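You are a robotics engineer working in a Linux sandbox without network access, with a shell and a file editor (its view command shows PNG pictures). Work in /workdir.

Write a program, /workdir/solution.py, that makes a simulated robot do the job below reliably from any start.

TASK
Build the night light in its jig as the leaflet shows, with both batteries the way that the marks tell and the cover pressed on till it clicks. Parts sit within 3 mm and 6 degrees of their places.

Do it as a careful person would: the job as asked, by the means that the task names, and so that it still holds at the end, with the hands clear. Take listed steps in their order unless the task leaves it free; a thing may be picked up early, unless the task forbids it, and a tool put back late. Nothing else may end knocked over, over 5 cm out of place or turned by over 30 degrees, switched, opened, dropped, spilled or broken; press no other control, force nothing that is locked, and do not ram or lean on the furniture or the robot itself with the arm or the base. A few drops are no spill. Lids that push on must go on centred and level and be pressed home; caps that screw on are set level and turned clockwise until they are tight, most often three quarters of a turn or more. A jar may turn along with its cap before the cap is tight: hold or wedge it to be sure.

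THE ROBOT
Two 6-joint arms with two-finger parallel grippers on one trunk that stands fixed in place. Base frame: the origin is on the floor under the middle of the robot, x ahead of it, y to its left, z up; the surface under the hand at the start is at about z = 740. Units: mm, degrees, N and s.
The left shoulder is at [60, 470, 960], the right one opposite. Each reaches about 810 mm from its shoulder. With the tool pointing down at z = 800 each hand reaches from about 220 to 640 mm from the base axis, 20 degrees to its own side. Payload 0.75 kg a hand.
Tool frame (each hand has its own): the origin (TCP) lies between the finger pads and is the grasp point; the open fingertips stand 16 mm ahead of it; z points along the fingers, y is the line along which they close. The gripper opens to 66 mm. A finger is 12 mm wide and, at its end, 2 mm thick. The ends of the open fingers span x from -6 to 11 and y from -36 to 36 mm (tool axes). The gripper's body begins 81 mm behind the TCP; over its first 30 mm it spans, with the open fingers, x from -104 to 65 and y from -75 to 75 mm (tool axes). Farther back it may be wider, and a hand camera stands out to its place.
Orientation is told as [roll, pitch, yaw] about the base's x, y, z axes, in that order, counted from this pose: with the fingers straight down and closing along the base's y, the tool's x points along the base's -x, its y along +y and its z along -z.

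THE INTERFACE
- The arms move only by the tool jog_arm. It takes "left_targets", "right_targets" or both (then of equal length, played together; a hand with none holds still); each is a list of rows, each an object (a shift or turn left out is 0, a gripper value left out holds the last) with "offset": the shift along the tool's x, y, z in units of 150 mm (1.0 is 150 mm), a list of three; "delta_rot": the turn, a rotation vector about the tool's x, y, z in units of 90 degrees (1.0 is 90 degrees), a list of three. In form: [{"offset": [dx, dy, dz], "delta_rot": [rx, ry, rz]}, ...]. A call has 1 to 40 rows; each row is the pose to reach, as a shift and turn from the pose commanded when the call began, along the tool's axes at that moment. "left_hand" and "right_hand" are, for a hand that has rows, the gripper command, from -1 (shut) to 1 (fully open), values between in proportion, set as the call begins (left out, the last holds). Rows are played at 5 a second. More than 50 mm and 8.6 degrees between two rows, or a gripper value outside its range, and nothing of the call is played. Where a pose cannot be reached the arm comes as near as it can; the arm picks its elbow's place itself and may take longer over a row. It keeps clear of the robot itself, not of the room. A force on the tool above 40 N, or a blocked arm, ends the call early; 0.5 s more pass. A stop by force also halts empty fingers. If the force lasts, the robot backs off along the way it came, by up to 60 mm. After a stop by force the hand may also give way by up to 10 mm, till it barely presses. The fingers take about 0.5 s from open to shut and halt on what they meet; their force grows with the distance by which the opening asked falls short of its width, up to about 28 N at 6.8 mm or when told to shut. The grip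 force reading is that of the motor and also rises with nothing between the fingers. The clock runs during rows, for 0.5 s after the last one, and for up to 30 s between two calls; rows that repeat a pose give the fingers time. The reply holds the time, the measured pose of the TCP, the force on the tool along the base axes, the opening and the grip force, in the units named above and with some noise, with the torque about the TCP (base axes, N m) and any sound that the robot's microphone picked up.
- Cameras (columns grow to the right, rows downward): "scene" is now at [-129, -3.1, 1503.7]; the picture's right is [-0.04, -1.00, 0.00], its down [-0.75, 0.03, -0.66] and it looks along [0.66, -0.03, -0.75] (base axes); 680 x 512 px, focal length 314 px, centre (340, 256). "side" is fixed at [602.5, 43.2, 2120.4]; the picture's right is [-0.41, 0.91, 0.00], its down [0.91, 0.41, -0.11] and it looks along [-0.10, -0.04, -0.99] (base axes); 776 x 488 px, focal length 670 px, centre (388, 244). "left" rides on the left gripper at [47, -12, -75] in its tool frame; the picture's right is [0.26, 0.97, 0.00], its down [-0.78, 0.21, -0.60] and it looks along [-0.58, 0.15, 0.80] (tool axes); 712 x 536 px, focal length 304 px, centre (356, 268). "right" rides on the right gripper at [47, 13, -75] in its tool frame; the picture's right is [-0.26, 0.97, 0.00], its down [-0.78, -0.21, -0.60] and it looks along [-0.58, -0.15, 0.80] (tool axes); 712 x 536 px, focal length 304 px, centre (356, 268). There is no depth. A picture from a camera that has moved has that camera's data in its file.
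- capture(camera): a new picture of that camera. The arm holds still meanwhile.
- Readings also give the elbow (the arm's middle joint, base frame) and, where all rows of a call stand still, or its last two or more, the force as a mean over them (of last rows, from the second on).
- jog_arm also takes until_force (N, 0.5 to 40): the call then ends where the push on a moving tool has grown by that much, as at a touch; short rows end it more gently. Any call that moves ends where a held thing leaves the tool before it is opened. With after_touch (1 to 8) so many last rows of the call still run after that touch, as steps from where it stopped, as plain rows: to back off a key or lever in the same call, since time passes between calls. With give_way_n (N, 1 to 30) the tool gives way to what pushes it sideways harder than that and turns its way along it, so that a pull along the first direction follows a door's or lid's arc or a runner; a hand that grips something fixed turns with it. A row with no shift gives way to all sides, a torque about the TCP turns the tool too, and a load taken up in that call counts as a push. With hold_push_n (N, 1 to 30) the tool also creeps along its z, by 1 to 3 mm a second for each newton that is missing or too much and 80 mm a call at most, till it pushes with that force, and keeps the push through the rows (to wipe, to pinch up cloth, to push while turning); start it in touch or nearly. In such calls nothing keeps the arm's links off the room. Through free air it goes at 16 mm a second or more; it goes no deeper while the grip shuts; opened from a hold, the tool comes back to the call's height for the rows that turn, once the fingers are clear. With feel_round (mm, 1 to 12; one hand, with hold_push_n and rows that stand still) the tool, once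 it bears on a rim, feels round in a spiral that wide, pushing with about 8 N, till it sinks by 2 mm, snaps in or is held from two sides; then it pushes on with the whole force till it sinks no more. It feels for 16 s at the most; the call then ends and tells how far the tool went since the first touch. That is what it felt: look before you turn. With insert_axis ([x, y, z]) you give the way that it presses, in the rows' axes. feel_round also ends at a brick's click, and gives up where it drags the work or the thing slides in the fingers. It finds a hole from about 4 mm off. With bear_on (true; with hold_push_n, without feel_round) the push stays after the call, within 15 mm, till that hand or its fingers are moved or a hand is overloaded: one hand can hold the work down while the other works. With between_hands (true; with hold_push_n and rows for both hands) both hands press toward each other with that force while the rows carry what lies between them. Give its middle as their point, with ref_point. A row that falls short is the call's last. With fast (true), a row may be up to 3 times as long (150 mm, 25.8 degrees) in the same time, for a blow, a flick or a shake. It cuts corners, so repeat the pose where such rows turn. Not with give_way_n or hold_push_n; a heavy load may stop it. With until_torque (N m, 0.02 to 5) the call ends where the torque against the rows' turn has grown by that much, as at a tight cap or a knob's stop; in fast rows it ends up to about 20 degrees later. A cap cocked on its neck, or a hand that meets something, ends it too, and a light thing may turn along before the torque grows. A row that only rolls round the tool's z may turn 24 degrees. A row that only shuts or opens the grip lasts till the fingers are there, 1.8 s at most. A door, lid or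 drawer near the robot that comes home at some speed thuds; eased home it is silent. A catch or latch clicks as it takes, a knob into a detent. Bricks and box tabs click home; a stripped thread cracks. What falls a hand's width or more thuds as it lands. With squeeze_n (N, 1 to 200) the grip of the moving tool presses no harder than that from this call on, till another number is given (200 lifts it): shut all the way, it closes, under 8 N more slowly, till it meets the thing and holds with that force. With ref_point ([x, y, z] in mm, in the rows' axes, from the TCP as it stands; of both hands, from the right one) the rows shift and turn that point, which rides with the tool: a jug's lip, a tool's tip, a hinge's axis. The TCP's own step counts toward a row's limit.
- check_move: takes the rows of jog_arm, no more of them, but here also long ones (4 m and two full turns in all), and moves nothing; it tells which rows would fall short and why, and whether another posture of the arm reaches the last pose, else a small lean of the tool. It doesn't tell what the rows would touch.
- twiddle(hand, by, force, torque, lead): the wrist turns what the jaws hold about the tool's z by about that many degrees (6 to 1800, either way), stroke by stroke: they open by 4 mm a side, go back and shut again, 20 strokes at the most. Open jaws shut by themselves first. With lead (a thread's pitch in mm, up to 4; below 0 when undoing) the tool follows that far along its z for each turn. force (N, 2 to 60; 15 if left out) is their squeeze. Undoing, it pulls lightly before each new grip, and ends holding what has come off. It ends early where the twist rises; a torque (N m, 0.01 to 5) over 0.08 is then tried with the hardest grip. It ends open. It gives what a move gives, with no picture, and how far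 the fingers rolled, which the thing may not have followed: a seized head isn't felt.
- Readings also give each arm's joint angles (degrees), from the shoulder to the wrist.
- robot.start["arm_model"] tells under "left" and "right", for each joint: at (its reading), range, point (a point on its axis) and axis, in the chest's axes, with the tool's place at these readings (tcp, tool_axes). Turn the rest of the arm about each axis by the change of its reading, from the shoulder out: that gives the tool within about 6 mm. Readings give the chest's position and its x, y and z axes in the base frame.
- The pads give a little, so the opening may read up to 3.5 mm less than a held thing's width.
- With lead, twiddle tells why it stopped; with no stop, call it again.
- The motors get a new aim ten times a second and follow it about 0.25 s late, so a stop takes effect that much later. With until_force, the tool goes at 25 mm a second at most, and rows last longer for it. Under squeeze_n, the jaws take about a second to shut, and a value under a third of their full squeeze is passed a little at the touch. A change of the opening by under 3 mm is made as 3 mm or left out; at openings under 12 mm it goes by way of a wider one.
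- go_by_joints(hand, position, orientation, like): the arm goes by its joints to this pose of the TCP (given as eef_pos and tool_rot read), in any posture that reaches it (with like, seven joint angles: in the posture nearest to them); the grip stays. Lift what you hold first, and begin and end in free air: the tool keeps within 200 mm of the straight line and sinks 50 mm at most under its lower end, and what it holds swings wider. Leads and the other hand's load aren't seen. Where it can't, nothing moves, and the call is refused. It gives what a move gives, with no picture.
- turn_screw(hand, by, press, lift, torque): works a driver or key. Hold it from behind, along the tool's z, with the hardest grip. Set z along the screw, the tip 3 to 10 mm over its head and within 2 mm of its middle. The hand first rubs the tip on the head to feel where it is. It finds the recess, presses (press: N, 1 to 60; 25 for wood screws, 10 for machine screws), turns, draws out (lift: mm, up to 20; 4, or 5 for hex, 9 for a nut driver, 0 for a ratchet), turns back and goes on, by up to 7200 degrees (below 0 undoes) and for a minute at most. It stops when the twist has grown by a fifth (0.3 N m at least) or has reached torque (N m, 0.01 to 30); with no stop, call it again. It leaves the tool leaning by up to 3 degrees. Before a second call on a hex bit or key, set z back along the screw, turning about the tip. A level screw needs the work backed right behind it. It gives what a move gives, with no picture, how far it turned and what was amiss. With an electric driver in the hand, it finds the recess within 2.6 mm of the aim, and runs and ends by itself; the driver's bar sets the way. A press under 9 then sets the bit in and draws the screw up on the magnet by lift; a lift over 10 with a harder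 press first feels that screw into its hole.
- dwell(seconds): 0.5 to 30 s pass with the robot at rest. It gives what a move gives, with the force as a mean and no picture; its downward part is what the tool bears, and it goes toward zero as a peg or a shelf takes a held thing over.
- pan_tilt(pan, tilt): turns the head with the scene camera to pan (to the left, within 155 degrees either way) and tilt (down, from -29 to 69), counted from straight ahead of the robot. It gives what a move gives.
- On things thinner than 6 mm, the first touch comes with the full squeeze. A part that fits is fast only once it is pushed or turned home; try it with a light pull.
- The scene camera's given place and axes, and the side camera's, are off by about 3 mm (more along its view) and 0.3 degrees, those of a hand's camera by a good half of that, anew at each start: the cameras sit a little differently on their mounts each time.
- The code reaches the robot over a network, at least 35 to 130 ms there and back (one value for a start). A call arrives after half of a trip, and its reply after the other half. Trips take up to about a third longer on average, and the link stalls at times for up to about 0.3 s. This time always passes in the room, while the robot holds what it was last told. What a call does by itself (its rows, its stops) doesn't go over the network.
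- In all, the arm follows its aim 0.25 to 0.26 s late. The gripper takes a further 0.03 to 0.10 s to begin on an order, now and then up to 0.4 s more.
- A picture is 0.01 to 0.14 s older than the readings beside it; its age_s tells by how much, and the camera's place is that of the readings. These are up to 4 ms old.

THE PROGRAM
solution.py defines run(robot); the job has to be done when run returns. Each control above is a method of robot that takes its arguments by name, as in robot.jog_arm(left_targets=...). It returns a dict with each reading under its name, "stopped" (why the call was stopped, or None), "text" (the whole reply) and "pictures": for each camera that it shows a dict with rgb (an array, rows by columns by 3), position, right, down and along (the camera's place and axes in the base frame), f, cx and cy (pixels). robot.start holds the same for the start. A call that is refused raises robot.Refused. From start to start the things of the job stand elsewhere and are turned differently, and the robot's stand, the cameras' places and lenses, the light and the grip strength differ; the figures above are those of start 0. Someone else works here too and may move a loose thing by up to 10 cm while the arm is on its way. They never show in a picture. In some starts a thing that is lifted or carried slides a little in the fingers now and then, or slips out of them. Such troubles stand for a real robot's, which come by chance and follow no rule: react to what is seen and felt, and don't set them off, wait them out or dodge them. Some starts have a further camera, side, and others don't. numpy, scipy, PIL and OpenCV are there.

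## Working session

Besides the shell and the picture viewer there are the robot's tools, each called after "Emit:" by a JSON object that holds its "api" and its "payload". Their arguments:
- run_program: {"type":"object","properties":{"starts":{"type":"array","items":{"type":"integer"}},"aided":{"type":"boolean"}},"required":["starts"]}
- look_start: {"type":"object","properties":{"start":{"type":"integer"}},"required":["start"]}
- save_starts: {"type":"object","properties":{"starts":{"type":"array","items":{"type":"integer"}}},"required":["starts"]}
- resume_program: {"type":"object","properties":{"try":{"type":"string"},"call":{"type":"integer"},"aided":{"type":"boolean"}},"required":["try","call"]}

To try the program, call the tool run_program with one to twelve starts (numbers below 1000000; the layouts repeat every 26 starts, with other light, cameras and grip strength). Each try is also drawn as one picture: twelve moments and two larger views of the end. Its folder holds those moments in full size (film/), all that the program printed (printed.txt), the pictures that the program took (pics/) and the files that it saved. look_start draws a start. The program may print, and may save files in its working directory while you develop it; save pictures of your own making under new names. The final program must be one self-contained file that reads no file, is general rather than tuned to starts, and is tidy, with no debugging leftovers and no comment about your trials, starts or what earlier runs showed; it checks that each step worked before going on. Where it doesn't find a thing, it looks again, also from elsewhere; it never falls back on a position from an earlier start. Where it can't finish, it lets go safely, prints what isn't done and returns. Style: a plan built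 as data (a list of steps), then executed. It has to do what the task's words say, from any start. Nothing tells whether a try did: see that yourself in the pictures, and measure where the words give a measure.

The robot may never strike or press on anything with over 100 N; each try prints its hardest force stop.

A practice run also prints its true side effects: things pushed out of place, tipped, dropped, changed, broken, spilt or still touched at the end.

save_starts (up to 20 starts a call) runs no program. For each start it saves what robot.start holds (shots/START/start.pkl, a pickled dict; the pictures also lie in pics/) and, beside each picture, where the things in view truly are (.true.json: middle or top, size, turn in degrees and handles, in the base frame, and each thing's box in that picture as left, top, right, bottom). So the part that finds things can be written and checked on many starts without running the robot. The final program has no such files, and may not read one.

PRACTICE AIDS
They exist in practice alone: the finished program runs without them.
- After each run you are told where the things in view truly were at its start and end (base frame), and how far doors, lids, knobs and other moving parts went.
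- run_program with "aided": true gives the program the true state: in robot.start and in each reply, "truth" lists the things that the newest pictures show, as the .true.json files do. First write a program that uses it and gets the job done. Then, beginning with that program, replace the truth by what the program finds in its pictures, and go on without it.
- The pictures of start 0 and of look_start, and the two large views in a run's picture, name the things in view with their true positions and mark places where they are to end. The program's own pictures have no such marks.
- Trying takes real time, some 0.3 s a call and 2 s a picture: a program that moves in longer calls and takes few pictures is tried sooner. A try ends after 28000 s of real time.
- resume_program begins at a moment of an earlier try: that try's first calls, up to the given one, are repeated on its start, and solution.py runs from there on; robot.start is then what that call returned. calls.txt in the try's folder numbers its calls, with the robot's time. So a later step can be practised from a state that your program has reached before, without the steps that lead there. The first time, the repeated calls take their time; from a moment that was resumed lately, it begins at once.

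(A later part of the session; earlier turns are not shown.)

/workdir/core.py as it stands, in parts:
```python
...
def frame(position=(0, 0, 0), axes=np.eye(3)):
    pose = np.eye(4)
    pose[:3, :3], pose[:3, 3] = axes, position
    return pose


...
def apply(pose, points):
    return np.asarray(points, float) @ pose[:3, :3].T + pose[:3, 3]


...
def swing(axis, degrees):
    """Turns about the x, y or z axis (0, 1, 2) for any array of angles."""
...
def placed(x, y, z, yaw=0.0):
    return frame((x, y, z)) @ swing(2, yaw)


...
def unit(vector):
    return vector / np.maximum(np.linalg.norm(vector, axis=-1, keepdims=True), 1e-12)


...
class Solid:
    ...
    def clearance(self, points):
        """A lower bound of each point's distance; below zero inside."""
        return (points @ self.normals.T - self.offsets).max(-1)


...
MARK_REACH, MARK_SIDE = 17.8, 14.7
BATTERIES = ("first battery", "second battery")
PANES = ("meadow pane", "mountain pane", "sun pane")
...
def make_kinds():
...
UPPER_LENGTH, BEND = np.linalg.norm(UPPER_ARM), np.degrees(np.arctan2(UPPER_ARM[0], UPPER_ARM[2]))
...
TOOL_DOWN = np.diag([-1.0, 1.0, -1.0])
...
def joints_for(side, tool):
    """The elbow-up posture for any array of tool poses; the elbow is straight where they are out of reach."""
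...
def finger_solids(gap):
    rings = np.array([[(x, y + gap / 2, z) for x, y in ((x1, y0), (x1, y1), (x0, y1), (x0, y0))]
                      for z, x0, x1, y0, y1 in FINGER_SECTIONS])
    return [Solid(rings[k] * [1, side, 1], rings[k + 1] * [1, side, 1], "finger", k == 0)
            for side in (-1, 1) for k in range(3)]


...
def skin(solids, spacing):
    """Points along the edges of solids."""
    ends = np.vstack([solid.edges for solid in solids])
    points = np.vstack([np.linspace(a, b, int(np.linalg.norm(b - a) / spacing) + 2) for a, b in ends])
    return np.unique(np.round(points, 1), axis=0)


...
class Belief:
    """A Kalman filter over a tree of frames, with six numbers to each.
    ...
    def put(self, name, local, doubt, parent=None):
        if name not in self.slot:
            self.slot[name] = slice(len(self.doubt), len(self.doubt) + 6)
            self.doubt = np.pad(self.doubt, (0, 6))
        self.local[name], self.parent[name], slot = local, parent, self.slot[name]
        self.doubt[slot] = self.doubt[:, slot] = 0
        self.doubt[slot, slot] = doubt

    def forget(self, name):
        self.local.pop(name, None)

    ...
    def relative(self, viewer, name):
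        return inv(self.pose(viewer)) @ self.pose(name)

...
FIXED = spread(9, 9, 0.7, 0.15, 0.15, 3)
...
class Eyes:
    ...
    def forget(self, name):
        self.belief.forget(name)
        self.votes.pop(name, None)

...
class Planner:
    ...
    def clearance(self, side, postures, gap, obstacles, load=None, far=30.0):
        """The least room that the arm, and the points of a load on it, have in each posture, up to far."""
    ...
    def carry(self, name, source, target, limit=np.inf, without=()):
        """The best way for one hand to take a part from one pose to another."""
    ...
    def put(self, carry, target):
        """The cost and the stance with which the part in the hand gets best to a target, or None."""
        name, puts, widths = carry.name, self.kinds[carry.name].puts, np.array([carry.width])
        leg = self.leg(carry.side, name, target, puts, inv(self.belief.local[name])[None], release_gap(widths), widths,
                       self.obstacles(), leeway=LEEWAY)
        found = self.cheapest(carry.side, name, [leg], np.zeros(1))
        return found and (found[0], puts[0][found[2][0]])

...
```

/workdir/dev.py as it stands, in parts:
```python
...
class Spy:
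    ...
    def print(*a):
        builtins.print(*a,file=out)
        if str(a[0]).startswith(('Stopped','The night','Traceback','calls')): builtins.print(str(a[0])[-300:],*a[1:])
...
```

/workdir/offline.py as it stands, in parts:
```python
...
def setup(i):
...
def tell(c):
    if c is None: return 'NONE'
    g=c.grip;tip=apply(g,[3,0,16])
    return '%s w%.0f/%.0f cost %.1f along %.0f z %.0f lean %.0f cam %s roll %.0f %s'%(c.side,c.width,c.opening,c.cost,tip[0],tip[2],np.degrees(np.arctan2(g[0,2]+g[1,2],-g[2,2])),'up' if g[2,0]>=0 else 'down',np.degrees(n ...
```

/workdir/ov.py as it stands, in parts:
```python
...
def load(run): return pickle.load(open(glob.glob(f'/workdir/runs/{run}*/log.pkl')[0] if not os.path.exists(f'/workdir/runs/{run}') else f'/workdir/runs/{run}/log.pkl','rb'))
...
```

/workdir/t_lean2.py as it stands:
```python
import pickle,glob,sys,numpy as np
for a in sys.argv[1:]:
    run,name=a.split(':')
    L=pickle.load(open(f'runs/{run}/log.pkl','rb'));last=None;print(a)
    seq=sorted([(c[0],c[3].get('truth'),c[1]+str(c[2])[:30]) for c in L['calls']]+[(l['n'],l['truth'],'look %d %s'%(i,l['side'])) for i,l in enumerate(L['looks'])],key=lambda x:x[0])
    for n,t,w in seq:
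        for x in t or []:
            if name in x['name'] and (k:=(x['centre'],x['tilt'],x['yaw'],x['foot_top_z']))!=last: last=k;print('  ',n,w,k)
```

```bash
cd /workdir && cat offline.py | head -40; python - <<'P'
import pickle,numpy as np
s=pickle.load(open('shots/1000/start.pkl','rb'))
m=s['arm_model']['left']
print({k:(v if k!='joints' else [(j['range']) for j in v]) for k,v in m.items()} if isinstance(m,dict) else m)
P
./sm.sh 023_start51; grep -h "travel" runs/0[345]*/dev.txt | sed 's/.*q \[//' | awk '{print $2}' | sort -n | tail -5
```

```text
import pickle,json,time,os
from core import *
np.set_printoptions(precision=1,suppress=True,linewidth=200)
class Fake:
    def __init__(s,start): s.start=start
def truth(i):
    T={}
    for c in('side','scene'):
        for t in json.load(open(f'/workdir/shots/{i}/pics/000_{c}.true.json'))['things']:
            n=t['name']
            if n=='battery':
                if any(T[k]['centre']==t['centre'] for k in T if k in BATTERIES): continue
                n=BATTERIES[BATTERIES[0] in T]
            T[{'wooden cover':'cover'}.get(n,n)]=t
    return T
def setup(i):
    s=pickle.load(open(f'/workdir/shots/{i}/start.pkl','rb'))
    arms=Arms(Fake(s));b=Belief(arms);k=make_kinds();e=Eyes(arms,b,k);p=Planner(e)
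    for side in SIDES: arms[side].joints=PARKED.copy();b.put(side+' camera',frame((47,-12.5*SIDES[side],-75)),MOUNT_ERROR,side+' hand')
    e.update();T=truth(i)
    m=T['mountain pane']['centre'] if 'mountain pane' in T else np.array(T['sun pane']['centre'])-[65,0,0]
    jx,jy=m[0]-10,m[1]+250
    b.put('jig',placed(jx,jy,740,-90),FIXED);b.put('tray',placed(jx+10,jy+260,740,-90),FIXED);b.put('rack',placed(jx+10,jy-250,740,-90),FIXED)
    for n,sl in zip(PANES,RACK_SLOTS): b.put(n,sl,IN_SLOT,'rack')
    b.put('light bar',placed(jx+10,jy+260,755.5,-90),FIXED)
    for n in BATTERIES+('cover',):
        if n not in T: continue
        t=T[n];P=placed(*t['centre'],t['yaw'])
        if n in BATTERIES: t['tilt']=17*(749<t['centre'][2]<754.5)
        if t['tilt']:
            tr=b.pose('tray');a=[k['tray'].hull[0].clearance(apply(inv(tr),apply(P,[sg*25,0,0]))*[1,1,0]-[0,0,0]) for sg in(-1,1)]
            d=[np.linalg.norm(apply(inv(tr),apply(P,[sg*25,0,0]))[:2]) for sg in(-1,1)]
            P=P@swing(1,t['tilt']*(1 if d[0]<d[1] else -1))
        b.put(n,P@frame((0,0,-21.2*(n=='cover'))),FIXED)
    return s,arms,b,k,e,p,(jx,jy)
def tell(c):
    if c is None: return 'NONE'
    g=c.grip;tip=apply(g,[3,0,16])
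    return '%s w%.0f/%.0f cost %.1f along %.0f z %.0f lean %.0f cam %s roll %.0f %s'%(c.side,c.width,c.opening,c.cost,tip[0],tip[2],np.degrees(np.arctan2(g[0,2]+g[1,2],-g[2,2])),'up' if g[2,0]>=0 else 'down',np.degrees(np.arcsin(c.stance[2,1]))+np.degrees(np.arcsin(abs(g[2,1]))),'' if c.place is None else 'REST %s %.0f'%(c.place[:2,3],heading(c.place)))
{'at': [40.44, 7.03, 0.0, 83.27, 0.02, 90.92, 40.26], 'range': [[-175.0, 175.0], [-104.0, 70.0], [0.0, 0.0], [2.0, 178.0], [-175.0, 175.0], [-105.0, 126.0], [-175.0, 175.0]], 'point': [[60.0, 470.0, -48.0], [60.0, 470.0, 0.0], [60.0, 470.0, 0.0], [132.9, 407.8, 290.5], [285.1, 278.1, 289.4], [361.2, 213.2, 288.9], [359.5, 214.7, 184.2]], 'axis': [[0.0, 0.0, -1.0], [0.6487, 0.7611, 0.0], [0.0, 0.0, 0.0], [0.6487, 0.7611, 0.0], [-0.761, 0.6487, 0.0052], [0.6487, 0.7611, -0.0003], [0.0164, -0.0136, 0.9998]], 'slides': [False, False, False, False, False, False, False], 'tcp': [358.0, 216.0, 89.2], 'tool_axes': [[-0.9999, 0.0023, 0.0156], [0.0025, 0.9999, 0.0135], [-0.0156, 0.0136, -0.9998]]}
023_start51 [firs] L2>rest R1. push+ [seco] R1 [ligh] L1>rest R1.. [cove] L2>rest {#182 the cover is not where it was} srch(59 cover True) L16r4. push- push+ [mead] R0. [moun] R0. [sun] R0. [withdraw] | OK 
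64.
64.
64.
64.
64.
```

```bash
cd /workdir && cat > t_far.py <<'P'
from offline import *
import sys
# farthest fingertip radius at a height, for a shoulder limit
for z in (742,748,755):
  for lim in (66,68.5,70):
    best=(0,)
    for th in range(30,80,2):
        for r in np.arange(690,790,1.0):
            tool=frame((60+r,470,z))@swing(1,-th)@frame(axes=TOOL_DOWN)@frame(-16*Z)
            q=joints_for('left',tool)
            if q[1]<=lim and q[2]>BEND+8 and r>best[0]: best=(r,th,np.round(q))
    print(z,lim,best)
s,arms,b,k,e,p,(jx,jy)=setup(1011)
print(jx,jy)
name='first battery'
for n in ('second battery','cover'): b.forget(n)
u=unit(np.array([721.,-156,0]))
for a in range(-90,90,15):
    out=[]
    for r in range(700,760,5):
        P=placed(*(np.array([60,470,747])+r*u),-12+a);b.put(name,P,FIXED)
        c=p.carry(name,P,P)
        if not c: break
        last=(r,tell(c))
    print(a,last)
P
python t_far.py
```

```text
742 66 (np.float64(728.0), 56, array([-0., 66., 57., -0.,  1., -0.]))
742 68.5 (np.float64(739.0), 58, array([-0., 68., 53., -0.,  0., -0.]))
742 70 (np.float64(745.0), 58, array([-0., 70., 50., -0.,  2., -0.]))
748 66 (np.float64(732.0), 58, array([  -0.,   66.,   57., -180.,    1., -180.]))
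748 68.5 (np.float64(742.0), 56, array([-0., 68., 51., -0.,  5., -0.]))
748 70 (np.float64(748.0), 58, array([-0., 70., 49., -0.,  3., -0.]))
755 66 (np.float64(736.0), 56, array([-0., 66., 54., -0.,  4., -0.]))
755 68.5 (np.float64(746.0), 56, array([-0., 68., 49., -0.,  6., -0.]))
755 70 (np.float64(752.0), 58, array([-0., 70., 47., -0.,  5., -0.]))
540.0 0.0
-90 (730, 'left w50/61 cost 49.0 along 0 z 1 lean 54 cam down roll -6 ')
-75 (730, 'left w50/61 cost 58.9 along 0 z 0 lean 42 cam down roll 12 ')
-60 (710, 'left w14/20 cost 56.6 along -14 z -0 lean 30 cam up roll 25 ')
-45 (730, 'left w14/20 cost 59.0 along -13 z 0 lean 42 cam down roll 25 ')
-30 (745, 'left w14/20 cost 74.2 along -13 z 0 lean 42 cam down roll 25 ')
-15 (745, 'left w14/25 cost 66.3 along -13 z 1 lean 54 cam down roll 0 ')
0 (745, 'left w14/25 cost 44.0 along -13 z 1 lean 48 cam down roll -6 ')
15 (740, 'left w14/25 cost 32.0 along -13 z 1 lean 48 cam down roll -6 ')
30 (745, 'left w14/20 cost 75.5 along -13 z 0 lean 42 cam down roll -25 ')
45 (730, 'left w14/20 cost 59.9 along -13 z 0 lean 42 cam down roll -25 ')
60 (710, 'left w50/61 cost 43.2 along -0 z 0 lean -42 cam down roll -12 ')
75 (730, 'left w50/61 cost 48.9 along -0 z 1 lean -60 cam down roll 6 ')
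```

```bash
cd /workdir && cat t_lean.py; python t_lean.py 051; awk '/== 9 seat/,0' runs/051_start146/dev.txt | grep -v '~trim' | cut -c1-190 | head -80; python t_lean2.py 051_start146:mountain | tail -30
```

```text
import pickle,glob,sys,numpy as np
for d in sorted(sum([glob.glob(f'runs/{r}_*/log.pkl') for r in sys.argv[1:]],[])):
    L=pickle.load(open(d,'rb'));last={}
    seq=sorted([(c[0],c[3].get('truth')) for c in L['calls']]+[(l['n'],l['truth']) for l in L['looks']],key=lambda x:x[0])
    for n,t in seq:
        for x in t or []: last[x['name']]=x
    if 'wooden cover' not in last: continue
    c=np.array(last['wooden cover']['centre'])
    print(d[5:-8],'cover',c,' '.join('%s %+.0f'%(p,last[p+' pane']['centre'][0]-c[0]-o) for p,o in(('meadow',-12),('mountain',0),('sun',12)) if p+' pane' in last))
print(last['sun pane'])
051_start146 cover [540.  50. 775.] meadow +0 mountain +3 sun +0
051_start147 cover [ 540. -100.  775.] meadow +0 mountain +0 sun +0
051_start148 cover [540.   0. 775.] meadow -1 mountain +0 sun -1
051_start149 cover [ 540. -100.  775.] meadow +1 mountain +0 sun +1
051_start150 cover [ 540. -100.  775.] meadow +0 mountain -1 sun +0
051_start151 cover [540.   0. 775.] meadow +0 mountain +0 sun +0
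051_start152 cover [540.   0. 775.] meadow +0 mountain +0 sun +0
051_start153 cover [326.  59. 761.] meadow +171 mountain +224 sun +277
051_start154 cover [540.   0. 775.] meadow -1 mountain -1 sun +0
051_start155 cover [ 540. -100.  775.] meadow +1 mountain +0 sun +0
051_start168 cover [ 539. -100.  775.] meadow +1 mountain +1 sun +1
051_start2008 cover [590.  -1. 775.] meadow +0 mountain -1 sun +0
{'name': 'sun pane', 'centre': [602.0, 0.0, 852.0], 'size': [120.0, 3.0, 136.0], 'yaw': -90.0, 'tilt': 0, 'foot_top_z': [785.0, 920.0]}
== 9 seat mountain pane #219
 - locate #219
   ~travel #220 right [ 507. -259.  876.] q [ 17.  22. 103.  37.  37.  31.]
 look 77 (#222) right
    ~77 mountain pane True 0.96 of 146 s0.9 moved [ 0.3 -0.3 -0.2 -0.5 -0.1 -0.3] vs truth [-2.1  0.1 -0.3] 0.0
   plan mountain pane right w3/45 cost 2.3 along 7 z 67 lean -60 cam up roll 0  (0 s)
 - pick #222
   ~travel #224 right [ 547. -222.  868.] q [ 9. 43. 82. 68. 67. 62.]
 look 78 (#225) right
 look 79 (#227) right
 look 80 (#229) right
   gap 1.7 F 32.6 off plan [ 1.5 -0.  -1.   0.  -0.2  0. ]
 - insert #235
   ~travel #236 right [544.  30. 907.] q [34. 60. 40. 61. 56. 98.]
   ~travel #237 left [507. 117. 887.] q [34. 31. 85. 23. 37. -1.]
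   misfit 80 over 52.6 beside 8.5 [-1.6  8.2 52.5  0.3 -0.1  0.2] vs truth [-2.9 -0.3 -1.2] 0.5
 look 81 (#238) left
    ~81 mountain pane True 0.97 of 93 s0.6 moved [ 1.1  0.6  0.5  0.5 -0.3 -0.5] vs truth [-2.6 -1.2 -0.7] 0.0
 look 82 (#239) right
    ~82 mountain pane True 0.94 of 44 s1.0 moved [-0.4 -0.2  0.1 -0.2  0.3  0.5] vs truth [-2.6 -1.3 -0. ] 0.6
 look 83 (#241) left
    ~83 mountain pane True 0.99 of 73 s0.6 moved [-0.1 -0.  -0.   0.1  0.1 -0.1] vs truth [-2.7 -1.  -0.2] 0.1
 look 84 (#242) right
    ~84 mountain pane True 0.96 of 48 s0.4 moved [-0.1 -0.1  0.  -0.1  0.   0.1] vs truth [-3.  -1.1 -0.4] 0.2
 look 85 (#244) left
    ~85 mountain pane True 0.96 of 61 s0.9 moved [ 0.2 -0.2 -0.2 -0.  -0.2  0. ] vs truth [-3.2 -0.8 -0.7] 0.3
 look 86 (#245) right
    ~86 mountain pane True 0.93 of 52 s0.5 moved [-0.   0.   0.1 -0.  -0.  -0. ] vs truth [-3.5 -0.9 -1.2] 0.3
   peck [-1.7 -0.9 12.5 -0.1  0.6  0.1]
 look 87 (#249) left
    ~87 mountain pane True 0.94 of 60 s0.6 moved [ 0.1 -0.4 -0.  -0.1 -0.2 -0.2] vs truth [-2.9 -0.7 -0.3] 0.2
 look 88 (#250) right
    ~88 mountain pane True 0.93 of 50 s0.7 moved [-0.1 -0.2  0.1 -0.2  0.   0.1] vs truth [-3.1 -0.7 -0.6] 0.3
   misfit 88 over 12.5 beside 2.4 [-1.7 -1.7 12.1 -0.5  0.5 -0. ] vs truth [-3.1 -0.7 -0.6] 0.3
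   peck [ 0.4  0.2  0.2  0.1 -0.4  0. ]
 look 89 (#255) left
    ~89 mountain pane True 0.98 of 55 s0.6 moved [-0.4 -0.2  0.1  0.   0.4  0.4] vs truth [-3.9  0.1 -0.5] 0.7
 look 90 (#256) right
    ~90 mountain pane True 0.81 of 42 s0.6 moved [ 0.3  0.3  0.1  0.2 -0.3 -0.2] vs truth [-3.8 -0.3 -1.1] 0.5
   misfit 90 over -0.0 beside 0.8 [ 0.7  0.3 -0.3  0.3 -0.4  0.2] vs truth [-3.8 -0.3 -1.1] 0.5
 - release #256
 - locate #258
 look 91 (#259) left
    ~91 mountain pane True 0.98 of 57 s0.5 moved [-0.4 -0.   0.7  0.   0.1  0.1] vs truth [-3.7  0.2 -0.6] 0.6
 look 92 (#260) right
   misfit 92 over 0.4 beside 0.7 [ 0.1  0.5  0.2  0.4 -0.3  0.3] vs truth [-3.7  0.2 -0.6] 0.6
   misfit 92 over 0.4 beside 0.7 [ 0.1  0.5  0.2  0.4 -0.3  0.3] vs truth [-3.7  0.2 -0.6] 0.6
   misfit 92 over 0.4 beside 0.7 [ 0.1  0.5  0.2  0.4 -0.3  0.3] vs truth [-3.7  0.2 -0.6] 0.6
 look 93 (#261) left
    ~93 mountain pane True 0.95 of 58 s0.5 moved [-0.1  0.   0.  -0.  -0.   0.3] vs truth [-3.9  0.2 -0.7] 0.6
   ~leans [-0.1  0.   0.  -0.  -0.   0.3]
== 10 seat sun pane #261
 - locate #261
   ~travel #262 right [ 579. -260.  875.] q [14. 33. 84. 33. 45. -6.]
 look 94 (#264) right
    ?94 rack True 0.69 of 70 s0.5 / 0.71 of 71 s0.1 moved [-0.1  0.2  0.2  0.   0.  -0. ] 
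    ~94 sun pane True 0.96 of 139 s1.8 moved [ 0.1 -1.  -0.4 -0.6 -0.3 -0.5] vs truth [-2.2  0.8 -0.5] -0.2
   plan sun pane right w3/45 cost 2.6 along 17 z 97 lean -60 cam up roll 0  (0 s)
 - pick #264
   ~travel #266 right [ 612. -232.  898.] q [ 7. 52. 56. 63. 75. 76.]
 look 95 (#267) right
 look 96 (#269) right
 look 97 (#271) right
   gap 2.0 F 33.0 off plan [ 0.  -0.  -0.1 -0.  -0.2  0. ]
 - insert #276
   ~travel #277 right [556.  22. 937.] q [ 32.  61.  33.  58.  61. 104.]
   ~travel #278 left [502. 136. 918.] q [32. 25. 88. 23. 40. -2.]
   misfit 97 over 50.4 beside 9.1 [-2.9  8.4 50.2  0.4 -0.2  0.3] vs truth [-3.1  0.4 -0.6] 0.7
 look 98 (#279) left
    ~98 sun pane True 0.95 of 77 s0.6 moved [ 1.5  0.6  0.8  0.3 -0.3 -0.2] vs truth [-2.8 -0.8  0.2] 0.5
 look 99 (#280) right
    ~99 sun pane True 0.83 of 85 s1.0 moved [-0.3 -0.2 -0.1 -0.3  0.2  0.4] vs truth [-3.  -1.  -0.3] 0.9
 look 100 (#282) left
    ~100 sun pane True 0.96 of 65 s0.5 moved [ 0.2 -0.  -0.1  0.1 -0.1 -0.1] vs truth [-3.  -1.2  0.5] 0.1
 look 101 (#283) right
    ~101 sun pane True 0.92 of 85 s0.4 moved [-0.  -0.1  0.  -0.1  0.   0. ] vs truth [-3.3 -1.3  0.1] 0.1
 look 102 (#285) left
    ~102 sun pane True 0.92 of 62 s0.8 moved [-0.3  0.  -0.2  0.   0.  -0.1] vs truth [-2.5 -0.1  0.1] 0.4
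 look 103 (#286) right
    ~103 sun pane True 0.90 of 83 s0.3 moved [-0.  -0.1  0.  -0.1  0.   0. ] vs truth [-2.9 -0.2 -0.1] 0.5
051_start146:mountain
   1 go_by_joints{'hand': 'left', 'position': [ ([550.0, -200.0, 795.0], 0, -90.0, [746.0, 844.0])
   233 jog_arm{'right_hand': -1.0} ([549.0, -200.0, 795.0], 0, -90.0, [746.0, 844.0])
   235 jog_arm{} ([549.0, -201.0, 843.0], 0, -90.0, [794.0, 892.0])
   236 jog_arm{} ([547.0, 52.0, 887.0], 0, -90.0, [837.0, 936.0])
   239 look 82 right ([547.0, 52.0, 886.0], 0, -90.0, [837.0, 936.0])
   240 jog_arm{} ([540.0, 49.0, 875.0], 0, -90.0, [826.0, 924.0])
   243 jog_arm{} ([540.0, 52.0, 856.0], 0, -90.0, [806.0, 905.0])
   246 jog_arm{} ([537.0, 51.0, 846.0], 0, -90.0, [797.0, 895.0])
   247 jog_arm{} ([538.0, 52.0, 846.0], 1, -90.0, [796.0, 896.0])
   251 jog_arm{} ([539.0, 50.0, 842.0], 0, -90.0, [793.0, 891.0])
   252 jog_arm{} ([539.0, 50.0, 839.0], 0, -90.0, [790.0, 888.0])
   253 jog_arm{} ([539.0, 50.0, 836.0], 0, -90.0, [787.0, 885.0])
   254 jog_arm{} ([540.0, 50.0, 834.0], 0, -90.0, [785.0, 883.0])
   288 jog_arm{} ([540.0, 51.0, 834.0], 0, -90.0, [785.0, 883.0])
   292 jog_arm{} ([540.0, 50.0, 834.0], 0, -90.0, [785.0, 883.0])
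   299 jog_arm{} ([543.0, 50.0, 834.0], 4, -90.0, [785.0, 883.0])
```

```bash
cd /workdir && awk '/== 10 seat/,0' runs/051_start146/dev.txt | sed -n '30,80p' | cut -c1-190; python t_lean2.py 051_start146:sun | tail -14; python - <<'P'
import pickle
L=pickle.load(open('/workdir/runs/051_start146/log.pkl','rb'))
for c in L['calls']:
    if c[0]>=286: print(c[0],c[1],c[2],c[3]['right_eef_pos'],c[3]['right_finger_gap'],c[3]['right_ft_force'],c[3]['left_eef_pos'],[(t['name'][:4],t['centre'],t['tilt']) for t in c[3].get('truth') or [] if 'pane' in t['name']])
P
grep -n "^29\|^30" runs/051_start146/calls.txt | tail -16
```

```text
   ~trim [-0.8  0.7 21.1  0.2  0.3  0.1]
 look 102 (#285) left
    ~102 sun pane True 0.92 of 62 s0.8 moved [-0.3  0.  -0.2  0.   0.  -0.1] vs truth [-2.5 -0.1  0.1] 0.4
 look 103 (#286) right
    ~103 sun pane True 0.90 of 83 s0.3 moved [-0.  -0.1  0.  -0.1  0.   0. ] vs truth [-2.9 -0.2 -0.1] 0.5
   peck [-1.4  1.5 10.8  0.2  0.6  0.1]
 look 104 (#290) left
    ~104 sun pane True 0.87 of 59 s0.3 moved [ 0.2 -0.3 -0.1 -0.1 -0.1  0.1] vs truth [-2.8 -0.2 -0.1] 0.5
 look 105 (#291) right
    ~105 sun pane True 0.91 of 83 s0.9 moved [-0.5 -0.8  0.  -0.4  0.2  0.3] vs truth [-3.3 -0.2 -0.3] 0.8
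   misfit 105 over 11.0 beside 1.5 [-1.4  0.2 10.5 -0.3  0.7  0.4] vs truth [-3.3 -0.2 -0.3] 0.8
   peck [ 0.5 -0.   0.4 -0.  -0.3 -0. ]
 look 106 (#296) left
    ~106 sun pane True 0.85 of 55 s0.7 moved [-0.7  0.  -0.2  0.1  0.6 -0.1] vs truth [-3.   0.  -0.6] 0.3
 look 107 (#297) right
    ~107 sun pane True 0.86 of 84 s0.8 moved [ 0.2  0.5  0.2  0.2 -0.1 -0.2] vs truth [-3.2 -0.2  0.1] 0.1
   misfit 107 over 0.1 beside 0.3 [ 0.2  0.  -0.1  0.2  0.2 -0.2] vs truth [-3.2 -0.2  0.1] 0.1
 - release #297
 - locate #299
 look 108 (#300) left
    ~108 sun pane True 0.84 of 58 s1.4 moved [-0.2  0.   1.7 -1.3  0.6 -0.2] vs truth [-2.6 -0.5 -1.1] -0.3
 look 109 (#301) right
    ~109 sun pane True 0.90 of 66 s1.4 moved [-0.1 -0.4  0.8  0.7 -0.4 -0.1] vs truth [-3.7  0.  -0.2] -0.4
   misfit 109 over 0.1 beside 0.9 [-0.6 -0.1 -0.4 -0.3  0.7 -0.7] vs truth [-3.7  0.  -0.2] -0.4
   misfit 109 over 0.1 beside 0.9 [-0.6 -0.1 -0.4 -0.3  0.7 -0.7] vs truth [-3.7  0.  -0.2] -0.4
   misfit 109 over 0.1 beside 0.9 [-0.6 -0.1 -0.4 -0.3  0.7 -0.7] vs truth [-3.7  0.  -0.2] -0.4
 look 110 (#302) left
    ~110 sun pane True 0.87 of 55 s0.5 moved [-0.2  0.1 -0.  -0.2  0.  -0.2] vs truth [-3.7  0.4  0.2] 0.1
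   ~leans [-0.2  0.1  0.  -0.2  0.  -0.2]
== 11 withdraw #302
   ~travel #303 left [ 418.  471. 1036.] q [ 0.  0. 95.  0. 85.  0.]
   ~travel #304 right [ 418. -469. 1035.] q [ 0.  0. 95.  0. 85.  0.]
The night light is built.
calls 304 pictures 111 real 813 cpu 39 MB 270
   1 go_by_joints{'hand': 'left', 'position': [ ([615.0, -200.0, 814.0], 0, -90.0, [746.0, 882.0])
   276 jog_arm{} ([612.0, -201.0, 859.0], 1, -90.0, [791.0, 927.0])
   277 jog_arm{} ([559.0, 53.0, 903.0], 1, -90.0, [835.0, 971.0])
   281 jog_arm{} ([552.0, 49.0, 889.0], 1, -90.0, [821.0, 958.0])
   284 jog_arm{} ([551.0, 51.0, 873.0], 1, -90.0, [805.0, 941.0])
   287 jog_arm{} ([551.0, 51.0, 863.0], 0, -90.0, [795.0, 932.0])
   288 jog_arm{} ([551.0, 51.0, 863.0], 1, -90.0, [795.0, 932.0])
   289 jog_arm{} ([552.0, 51.0, 863.0], 1, -90.0, [794.0, 932.0])
   292 jog_arm{} ([551.0, 49.0, 861.0], 1, -91.0, [792.0, 929.0])
   293 jog_arm{} ([551.0, 50.0, 857.0], 1, -91.0, [788.0, 925.0])
   294 jog_arm{} ([551.0, 50.0, 856.0], 0, -90.0, [788.0, 924.0])
   295 jog_arm{} ([551.0, 50.0, 853.0], 0, -90.0, [785.0, 921.0])
   297 look 107 right ([551.0, 50.0, 852.0], 0, -90.0, [785.0, 920.0])
   298 jog_arm{'right_hand': -0.606060606060 ([552.0, 50.0, 852.0], 0, -90.0, [785.0, 920.0])
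287 jog_arm {} [555.4, 15.1, 902.8] 2.0 [-6.4, -4.0, 3.9] [498.8, 128.1, 916.5] [('mead', [527.0, 50.0, 815.0], 0), ('moun', [540.0, 50.0, 834.0], 0), ('sun ', [551.0, 51.0, 863.0], 0)]
288 jog_arm {} [556.1, 15.1, 902.4] 2.0 [-8.1, -7.2, 4.3] [498.8, 128.2, 916.6] [('mead', [528.0, 50.0, 815.0], 0), ('moun', [540.0, 51.0, 834.0], 0), ('sun ', [551.0, 51.0, 863.0], 1)]
289 jog_arm {} [556.7, 14.7, 902.2] 2.0 [-3.0, -3.8, 6.4] [498.7, 128.3, 916.7] [('mead', [528.0, 50.0, 815.0], 0), ('moun', [540.0, 51.0, 834.0], 0), ('sun ', [552.0, 51.0, 863.0], 1)]
292 jog_arm {} [555.6, 13.9, 900.7] 2.0 [-6.4, -4.0, 2.5] [498.5, 128.4, 917.0] [('mead', [528.0, 49.0, 815.0], 0), ('moun', [540.0, 50.0, 834.0], 0), ('sun ', [551.0, 49.0, 861.0], 1)]
293 jog_arm {} [555.5, 13.8, 896.3] 2.0 [-5.3, -3.0, 2.5] [498.5, 128.5, 917.1] [('mead', [528.0, 49.0, 815.0], 0), ('moun', [540.0, 50.0, 834.0], 0), ('sun ', [551.0, 50.0, 857.0], 1)]
294 jog_arm {} [555.6, 14.6, 895.7] 2.0 [1.2, 0.0, 3.3] [498.5, 128.6, 917.2] [('mead', [528.0, 49.0, 815.0], 0), ('moun', [540.0, 50.0, 834.0], 0), ('sun ', [551.0, 50.0, 856.0], 0)]
295 jog_arm {} [555.6, 14.3, 892.3] 2.0 [0.8, 0.2, 3.2] [498.5, 128.6, 917.3] [('mead', [528.0, 49.0, 815.0], 0), ('moun', [540.0, 50.0, 834.0], 0), ('sun ', [551.0, 50.0, 853.0], 0)]
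298 jog_arm {'right_hand': -0.6060606060606061} [555.4, 14.1, 888.7] 12.9 [4.9, 2.3, 2.3] [498.4, 128.7, 917.5] [('mead', [528.0, 49.0, 815.0], 0), ('moun', [540.0, 50.0, 834.0], 0), ('sun ', [552.0, 50.0, 852.0], 0)]
299 jog_arm {} [553.9, 13.3, 936.8] 12.9 [3.8, 2.5, -5.1] [498.4, 128.9, 917.7] [('mead', [528.0, 49.0, 815.0], 0), ('moun', [543.0, 50.0, 834.0], 4), ('sun ', [552.0, 50.0, 852.0], 0)]
303 jog_arm {} [553.7, 13.9, 939.3] 12.9 [4.2, 1.3, -5.3] [425.3, 473.8, 1036.4] [('mead', [528.0, 49.0, 815.0], 0), ('moun', [543.0, 50.0, 834.0], 4), ('sun ', [552.0, 50.0, 852.0], 0)]
304 jog_arm {} [418.3, -467.7, 1035.3] 12.9 [8.1, 0.2, 1.7] [424.5, 474.1, 1036.0] [('mead', [528.0, 49.0, 815.0], 0), ('moun', [543.0, 50.0, 834.0], 4), ('sun ', [552.0, 50.0, 852.0], 0)]
30:30 63.8 s jog_arm
290:290 483.6 s capture
291:291 483.8 s capture
292:292 486.8 s jog_arm
293:293 488.0 s jog_arm
294:294 489.1 s jog_arm
295:295 490.3 s jog_arm
296:296 490.3 s capture
297:297 490.5 s capture
298:298 492.1 s jog_arm
299:299 494.6 s jog_arm
300:300 494.7 s capture
301:301 494.9 s capture
302:302 495.1 s capture
303:303 499.3 s jog_arm
304:304 504.8 s jog_arm
```

```bash
cd /workdir && python t_lean.py 023 027 028 029 034 044 048 051 2>&1 | grep -v "^{" | awk '{m=$(NF-2); s=$NF; e=$(NF-4); if (m+0>=2||m+0<=-2||s+0>=2||s+0<=-2||e+0>=2||e+0<=-2) print}' | grep -v '[+-][0-9][0-9]'; python t_lean.py 023 027 028 029 034 044 048 051 2>&1 | grep -c cover; cat t_lean3.py | head -30
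```

```text
023_start47 cover [540.   0. 775.] meadow -1 mountain +0 sun -5
027_start84 cover [590.   0. 775.] meadow +0 mountain +3 sun -2
028_start84 cover [590.   0. 775.] meadow +0 mountain +0 sun -2
028_start88 cover [540.   0. 775.] meadow +0 mountain -3 sun +0
028_start94 cover [540.  50. 775.] meadow +0 mountain +0 sun +5
029_start106 cover [540.  -1. 775.] meadow +0 mountain +0 sun -5
029_start99 cover [540.   0. 775.] meadow +0 mountain -3 sun +0
048_start130 cover [540.   0. 775.] meadow +0 mountain +0 sun -2
051_start146 cover [540.  50. 775.] meadow +0 mountain +3 sun +0
96
import pickle,glob,sys,numpy as np,re
for d in sorted(sum([glob.glob(f'runs/{r}_*/') for r in sys.argv[1:]],[])):
    L=pickle.load(open(d+'log.pkl','rb'));res={};cur=None
    for l in open(d+'dev.txt'):
        if l.startswith('=='): cur=' '.join(l.split()[3:5]) if 'pane' in l else None
        m=re.search(r'misfit (\d+) .*?\[(.*?)\]',l)
        if m and cur: res[cur]=int(m[1]),np.array(m[2].split(),float)
    out=''
    for p,(i,t) in res.items():
        tr=[x for x in L['looks'][i]['truth'] if x['name']==p];c=[x for x in L['looks'][i]['truth'] if 'cover' in x['name']]
        h={'m':30,'o':49,'u':68}[p[1] if p[1]!='e' else 'm']
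        out+=' | %s roll %+.1f mid %+.1f true %+.0f (%d)'%(p[:4],t[3],t[1]-h*np.radians(t[3]),tr[0]['centre'][0]-c[0]['centre'][0]-{30:-12,49:0,68:12}[h],tr[0]['tilt']) if tr and c else ' | -'
    print(d[5:-1],out)
```

```bash
cd /workdir && cat > t_mt.py <<'P'
import pickle,glob,sys,re
from core import *
np.set_printoptions(precision=1,suppress=True,linewidth=200)
K=make_kinds()
def bel(st):
    b=Belief.__new__(Belief);b.__dict__=st['belief'];return b
for d in sorted(sum([glob.glob(f'runs/{r}*/log.pkl') for r in sys.argv[1:]],[])):
    L=pickle.load(open(d,'rb'))
    ls=[l for l in L['looks'] if (l['before']['extra'].get('carry') or {}).get('name')=='sun pane' and 'after' in l]
    if not ls: continue
    l=ls[-1];b=bel(l['after']);side=l['after']['extra']['carry']['side']
    T=b.relative('mountain pane',side+' hand')
    pts=apply(T,skin(finger_solids(13),1))
    cl=[K['mountain pane'].solids[0].clearance(pts+[0,dy,dz]).min() for dy,dz in((0,0),(-2,0),(-2,3))]
    seq=sorted([(c[0],c[3].get('truth')) for c in L['calls']],key=lambda x:x[0]);ev=[];prev=None
    for n,t in seq:
        if n<ls[0]['n']: continue
        for x in t or []:
            if x['name']=='mountain pane' and x['tilt']!=prev: ev.append((n-l['n'],x['tilt']));prev=x['tilt']
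    print(d[5:-8],side,'tip',apply(T,[3,0,16]),'z',np.round(T[:3,2],2),'clear',np.array(cl),ev)
P
python t_mt.py 027 028 029 034 044 048 051 | cut -c1-200
```

```text
027_start37 right tip [15.7 11.4 96.1] z [-0.7 -0.  -0.7] clear [2.6 2.6 4.9] [(-11, 0)]
027_start43 right tip [17.4 11.3 94.2] z [-0.4 -0.  -0.9] clear [2.3 2.3 5. ] [(-11, 0)]
027_start62 right tip [15.8 13.  95.4] z [-0.7  0.  -0.7] clear [3.  2.2 4.5] [(-11, 0)]
027_start64 right tip [17.7 11.8 94.1] z [-0.5  0.  -0.9] clear [2.6 2.6 5.1] [(-10, 0)]
027_start66 right tip [45.1  9.9 71.7] z [-0.7  0.  -0.7] clear [3.2 3.2 5.5] [(-11, 0)]
027_start76 right tip [  6.6  11.1 118.1] z [-0.8 -0.  -0.7] clear [18.6 18.6 21.4] [(-27, 0)]
027_start80 right tip [16.5 12.1 94.9] z [-0.7  0.  -0.7] clear [2.2 2.2 4.5] [(-11, 0)]
027_start81 right tip [17.7 12.6 92.1] z [-0.5 -0.  -0.9] clear [2.3 1.  3.5] [(-11, 0)]
027_start82 right tip [15.9 12.4 95.4] z [-0.7  0.  -0.7] clear [2.5 2.2 4.5] [(-11, 0)]
027_start83 right tip [18.2 11.7 93.5] z [-0.4  0.  -0.9] clear [1.9 1.9 4.6] [(-10, 0)]
027_start84 right tip [45.9  8.8 95.2] z [-0.8  0.  -0.6] clear [20.6 20.6 22.9] [(-11, 12), (-5, 4), (-3, 3)]
027_start85 right tip [18.5 11.9 93.7] z [-0.4 -0.  -0.9] clear [2.4 2.4 5.1] [(-11, 0)]
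028_start64 right tip [16.5 12.4 94. ] z [-0.5  0.  -0.8] clear [2.5 2.  4.5] [(-11, 0)]
028_start84 right tip [46.2  9.2 93. ] z [-0.8  0.  -0.6] clear [19.2 19.2 21.5] [(-10, 0)]
028_start86 right tip [46.6 10.1 71.8] z [-0.7  0.  -0.7] clear [4.1 4.1 6.4] [(-11, 0)]
028_start87 right tip [16.4 12.1 96.5] z [-0.7  0.  -0.7] clear [3.4 3.4 5.7] [(-11, 0)]
028_start88 right tip [16.9 13.1 95.5] z [-0.8 -0.  -0.7] clear [3.2 2.9 5.2] [(-11, 4)]
028_start89 right tip [16.2 12.5 95.1] z [-0.7 -0.  -0.7] clear [2.6 2.2 4.5] [(-11, 0), (-5, 2), (-4, 1), (-3, 0)]
028_start91 right tip [16.3 12.7 93.7] z [-0.9 -0.  -0.5] clear [2.  0.8 2.4] [(-11, 0)]
028_start92 right tip [46.   9.4 69.2] z [-0.7  0.  -0.8] clear [1.9 1.9 4.2] [(-16, 0)]
028_start93 right tip [26.8 13.  89.3] z [-0.8  0.  -0.7] clear [4.6 4.6 6.9] [(-11, 0)]
028_start94 right tip [15.8 13.  94.1] z [-0.9  0.  -0.5] clear [2.2 0.8 2.3] [(-11, 0)]
029_start100 right tip [16.3 11.9 95.8] z [-0.8  0.  -0.7] clear [2.6 2.6 4.9] [(-16, 0)]
029_start101 right tip [16.1 11.4 96.2] z [-0.8  0.  -0.6] clear [2.5 2.5 4.8] [(-16, 0)]
029_start102 right tip [16.5 11.7 94.9] z [-0.7  0.  -0.7] clear [2.2 2.2 4.5] [(-16, 0)]
029_start103 right tip [15.7 12.5 91.9] z [-0.5 -0.  -0.9] clear [2.2 0.6 2.4] [(-11, 0)]
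029_start104 right tip [15.3 11.9 95.9] z [-0.7  0.  -0.7] clear [2.1 2.1 4.4] [(-21, 0)]
029_start105 right tip [17.1 12.8 92.3] z [-0.4  0.  -0.9] clear [2.4 0.9 3.1] [(-11, 0)]
029_start106 right tip [15.9 11.  97.2] z [-0.8  0.  -0.6] clear [3.  3.  5.3] [(-22, 0)]
029_start90 right tip [17.5 11.8 90.8] z [-0.5 -0.  -0.9] clear [ 1.5 -0.1  2.4] [(-11, 0)]
029_start96 right tip [16.9 12.  96.2] z [-0.7  0.  -0.7] clear [3.4 3.4 5.7] [(-11, 0)]
029_start97 right tip [16.9 11.8 93.2] z [-0.4  0.  -0.9] clear [1.9 1.2 3.9] [(-22, 0)]
029_start98 right tip [19.4 12.  94.2] z [-0.4 -0.  -0.9] clear [3.3 3.3 6. ] [(-11, 0)]
029_start99 right tip [16.2 11.7 93.8] z [-0.8  0.  -0.6] clear [1.5 0.7 3. ] [(-11, 4)]
034_start107 right tip [16.8 12.2 94.3] z [-0.5 -0.  -0.9] clear [2.4 2.4 4.9] [(-11, 0)]
034_start108 right tip [16.7 12.4 95.5] z [-0.7  0.  -0.7] clear [2.8 2.8 5.1] [(-16, 0)]
034_start109 right tip [18.1 11.5 93.9] z [-0.4  0.  -0.9] clear [2.3 2.3 5. ] [(-11, 0)]
034_start110 right tip [46.9  8.9 95.8] z [-0.8  0.  -0.6] clear [21.8 21.8 24.1] [(-10, 0)]
034_start111 right tip [18.5 12.4 92.9] z [-0.4  0.  -0.9] clear [2.4 1.5 4.2] [(-11, 0)]
034_start112 right tip [46.   9.5 71.8] z [-0.7  0.  -0.7] clear [3.6 3.6 5.9] [(-11, 0)]
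034_start113 right tip [16.6 13.2 97.6] z [-0.8  0.  -0.6] clear [3.9 3.9 6.2] [(-24, 0)]
034_start116 right tip [17.4 12.9 94.8] z [-0.5 -0.  -0.9] clear [3.1 3.  5.6] [(-11, 0)]
034_start118 right tip [44.7  9.4 72.4] z [-0.7  0.  -0.7] clear [3.2 3.2 5.4] [(-16, 0)]
034_start119 right tip [36.1 12.  82. ] z [-0.7  0.  -0.7] clear [4.9 4.9 7.2] [(-11, 0)]
034_start120 right tip [15.1 11.9 96.3] z [-0.9  0.  -0.5] clear [2.  1.4 3.7] [(-16, 0)]
034_start121 right tip [17.  11.7 94.3] z [-0.4 -0.  -0.9] clear [2.2 2.2 4.9] [(-11, 0)]
044_start122 right tip [17.8 12.1 95.6] z [-0.8  0.  -0.6] clear [3.3 3.3 5.6] [(-11, 0)]
044_start123 right tip [17.2 11.9 90.3] z [-0.4 -0.  -0.9] clear [ 1.2 -0.3  1.5] [(-11, 0)]
044_start124 right tip [15.8 12.  93.7] z [-0.4 -0.  -0.9] clear [2.1 1.2 3.9] [(-11, 0)]
044_start125 right tip [16.  11.9 95.5] z [-0.8  0.  -0.6] clear [2.  1.9 4.2] [(-16, 0)]
044_start126 right tip [ 18.4  12.3 110.6] z [-0.9  0.  -0.5] clear [14.6 14.6 17.5] [(-11, 0)]
044_start127 right tip [16.4 11.8 95.3] z [-0.8 -0.  -0.6] clear [2.  2.  4.3] [(-10, 0)]
044_start128 right tip [15.9 10.9 97. ] z [-0.7  0.  -0.7] clear [3.5 3.5 5.7] [(-11, 0)]
044_start136 right tip [ 37.    9.4 107.6] z [-0.9  0.  -0.5] clear [23.9 23.9 26.2] [(-11, 0)]
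044_start138 right tip [ 16.4   7.4 113.2] z [-0.8  0.  -0.6] clear [16.5 16.5 19.3] [(-16, 0)]
044_start144 right tip [ 26.9   7.6 107.2] z [-0.8  0.  -0.6] clear [17.6 17.6 19.9] [(-10, 0)]
044_start145 right tip [16.6 11.  93. ] z [-0.8 -0.  -0.6] clear [1.1 0.3 2.6] [(-11, 0)]
048_start129 right tip [16.6 12.4 92. ] z [-0.5  0.  -0.9] clear [2.1 0.5 2.8] [(-11, 0)]
048_start130 right tip [  2.3  12.5 115.5] z [-0.8  0.  -0.7] clear [14.6 14.6 17.5] [(-14, 0)]
048_start132 right tip [16.6 12.3 95.4] z [-0.7 -0.  -0.7] clear [2.7 2.7 4.9] [(-11, 0)]
048_start133 right tip [16.1 11.7 91.4] z [-0.5 -0.  -0.9] clear [ 1.3 -0.3  2. ] [(-16, 0)]
048_start134 right tip [18.4 11.6 96. ] z [-0.8 -0.  -0.7] clear [4.2 4.2 6.5] [(-26, 0)]
048_start135 right tip [17.6 12.3 93.7] z [-0.4 -0.  -0.9] clear [2.4 2.  4.7] [(-11, 0)]
048_start137 right tip [ 16.7  11.8 100.4] z [-0.8 -0.  -0.6] clear [6.2 6.2 8.5] [(-10, 0)]
048_start139 right tip [18.  12.  98.3] z [-0.8 -0.  -0.6] clear [5.5 5.5 7.8] [(-21, 0)]
048_start140 right tip [15.7 12.1 94.4] z [-0.7  0.  -0.7] clear [2.1 1.3 3.6] [(-11, 0)]
048_start141 right tip [17.5 12.3 95.5] z [-0.7 -0.  -0.7] clear [3.3 3.3 5.6] [(-12, 0)]
048_start157 right tip [18.1 12.2 94.1] z [-0.4 -0.  -0.9] clear [2.5 2.5 5.2] [(-11, 0)]
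048_start162 right tip [47.2  8.7 95.1] z [-0.8  0.  -0.6] clear [21.5 21.5 23.8] [(-10, 0)]
051_start146 right tip [16.3 11.2 96.6] z [-0.9  0.  -0.5] clear [2.2 2.2 4.5] [(-16, 0), (2, 4)]
051_start147 right tip [16.8 11.6 93. ] z [-0.4 -0.  -0.9] clear [1.6 1.  3.7] [(-10, 0)]
051_start148 right tip [18.6 11.  94.1] z [-0.7 -0.  -0.7] clear [3.  3.  5.3] [(-21, 0)]
051_start149 right tip [16.8 12.5 93.9] z [-0.4  0.  -0.9] clear [2.6 1.8 4.5] [(-11, 0)]
051_start150 right tip [17.5 11.8 93.5] z [-0.4  0.  -0.9] clear [1.9 1.7 4.4] [(-11, 0)]
051_start151 right tip [15.6 11.3 95.8] z [-0.8  0.  -0.6] clear [1.8 1.8 4.1] [(-16, 0)]
051_start152 right tip [17.2 11.7 97.8] z [-0.8  0.  -0.6] clear [4.4 4.4 6.7] [(-26, 0)]
051_start154 right tip [16.7 12.4 95.6] z [-0.7 -0.  -0.7] clear [2.9 2.9 5.2] [(-11, 0)]
051_start155 right tip [17.5 12.5 89.1] z [-0.5  0.  -0.9] clear [1.4 0.1 0.9] [(-11, 0)]
051_start168 right tip [18.2 10.  93.2] z [-0.5  0.  -0.8] clear [2.1 2.1 4.6] [(-25, 0)]
051_start2008 right tip [47.8  9.6 95.5] z [-0.8  0.  -0.6] clear [22.  22.  24.3] [(-11, 0)]
```

```bash
cd /workdir && cat > t_far2.py <<'P'
from offline import *
s,arms,b,k,e,p,(jx,jy)=setup(1011)
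name='cover'
for n in BATTERIES: b.forget(n)
b.forget('tray');b.forget('light bar')
u=unit(np.array([721.,-156,0]))
for a in range(0,91,15):
    last=None
    for r in range(660,790,10):
        P=placed(*(np.array([60,470,740])+r*u),-12+a);b.put(name,P,FIXED)
        c=p.carry(name,P,P)
        if not c: break
        last=(r,tell(c))
    print(a,last)
P
python t_far2.py
```

```text
0 (780, 'left w56/66 cost 10.1 along -69 z 23 lean 42 cam down roll 0 ')
15 (780, 'left w56/66 cost 7.9 along -69 z 30 lean 42 cam up roll 0 ')
30 (780, 'left w56/66 cost 25.2 along -69 z 31 lean 42 cam up roll 13 ')
45 (760, 'left w56/66 cost 49.0 along -70 z 26 lean 20 cam up roll 23 ')
60 (730, 'left w56/66 cost 62.6 along -70 z 25 lean 11 cam down roll 23 ')
75 (690, 'left w56/66 cost 46.6 along -71 z 24 lean -11 cam up roll 23 ')
90 (680, 'left w56/66 cost 62.7 along 0 z 23 lean -23 cam up roll 23 ')
```

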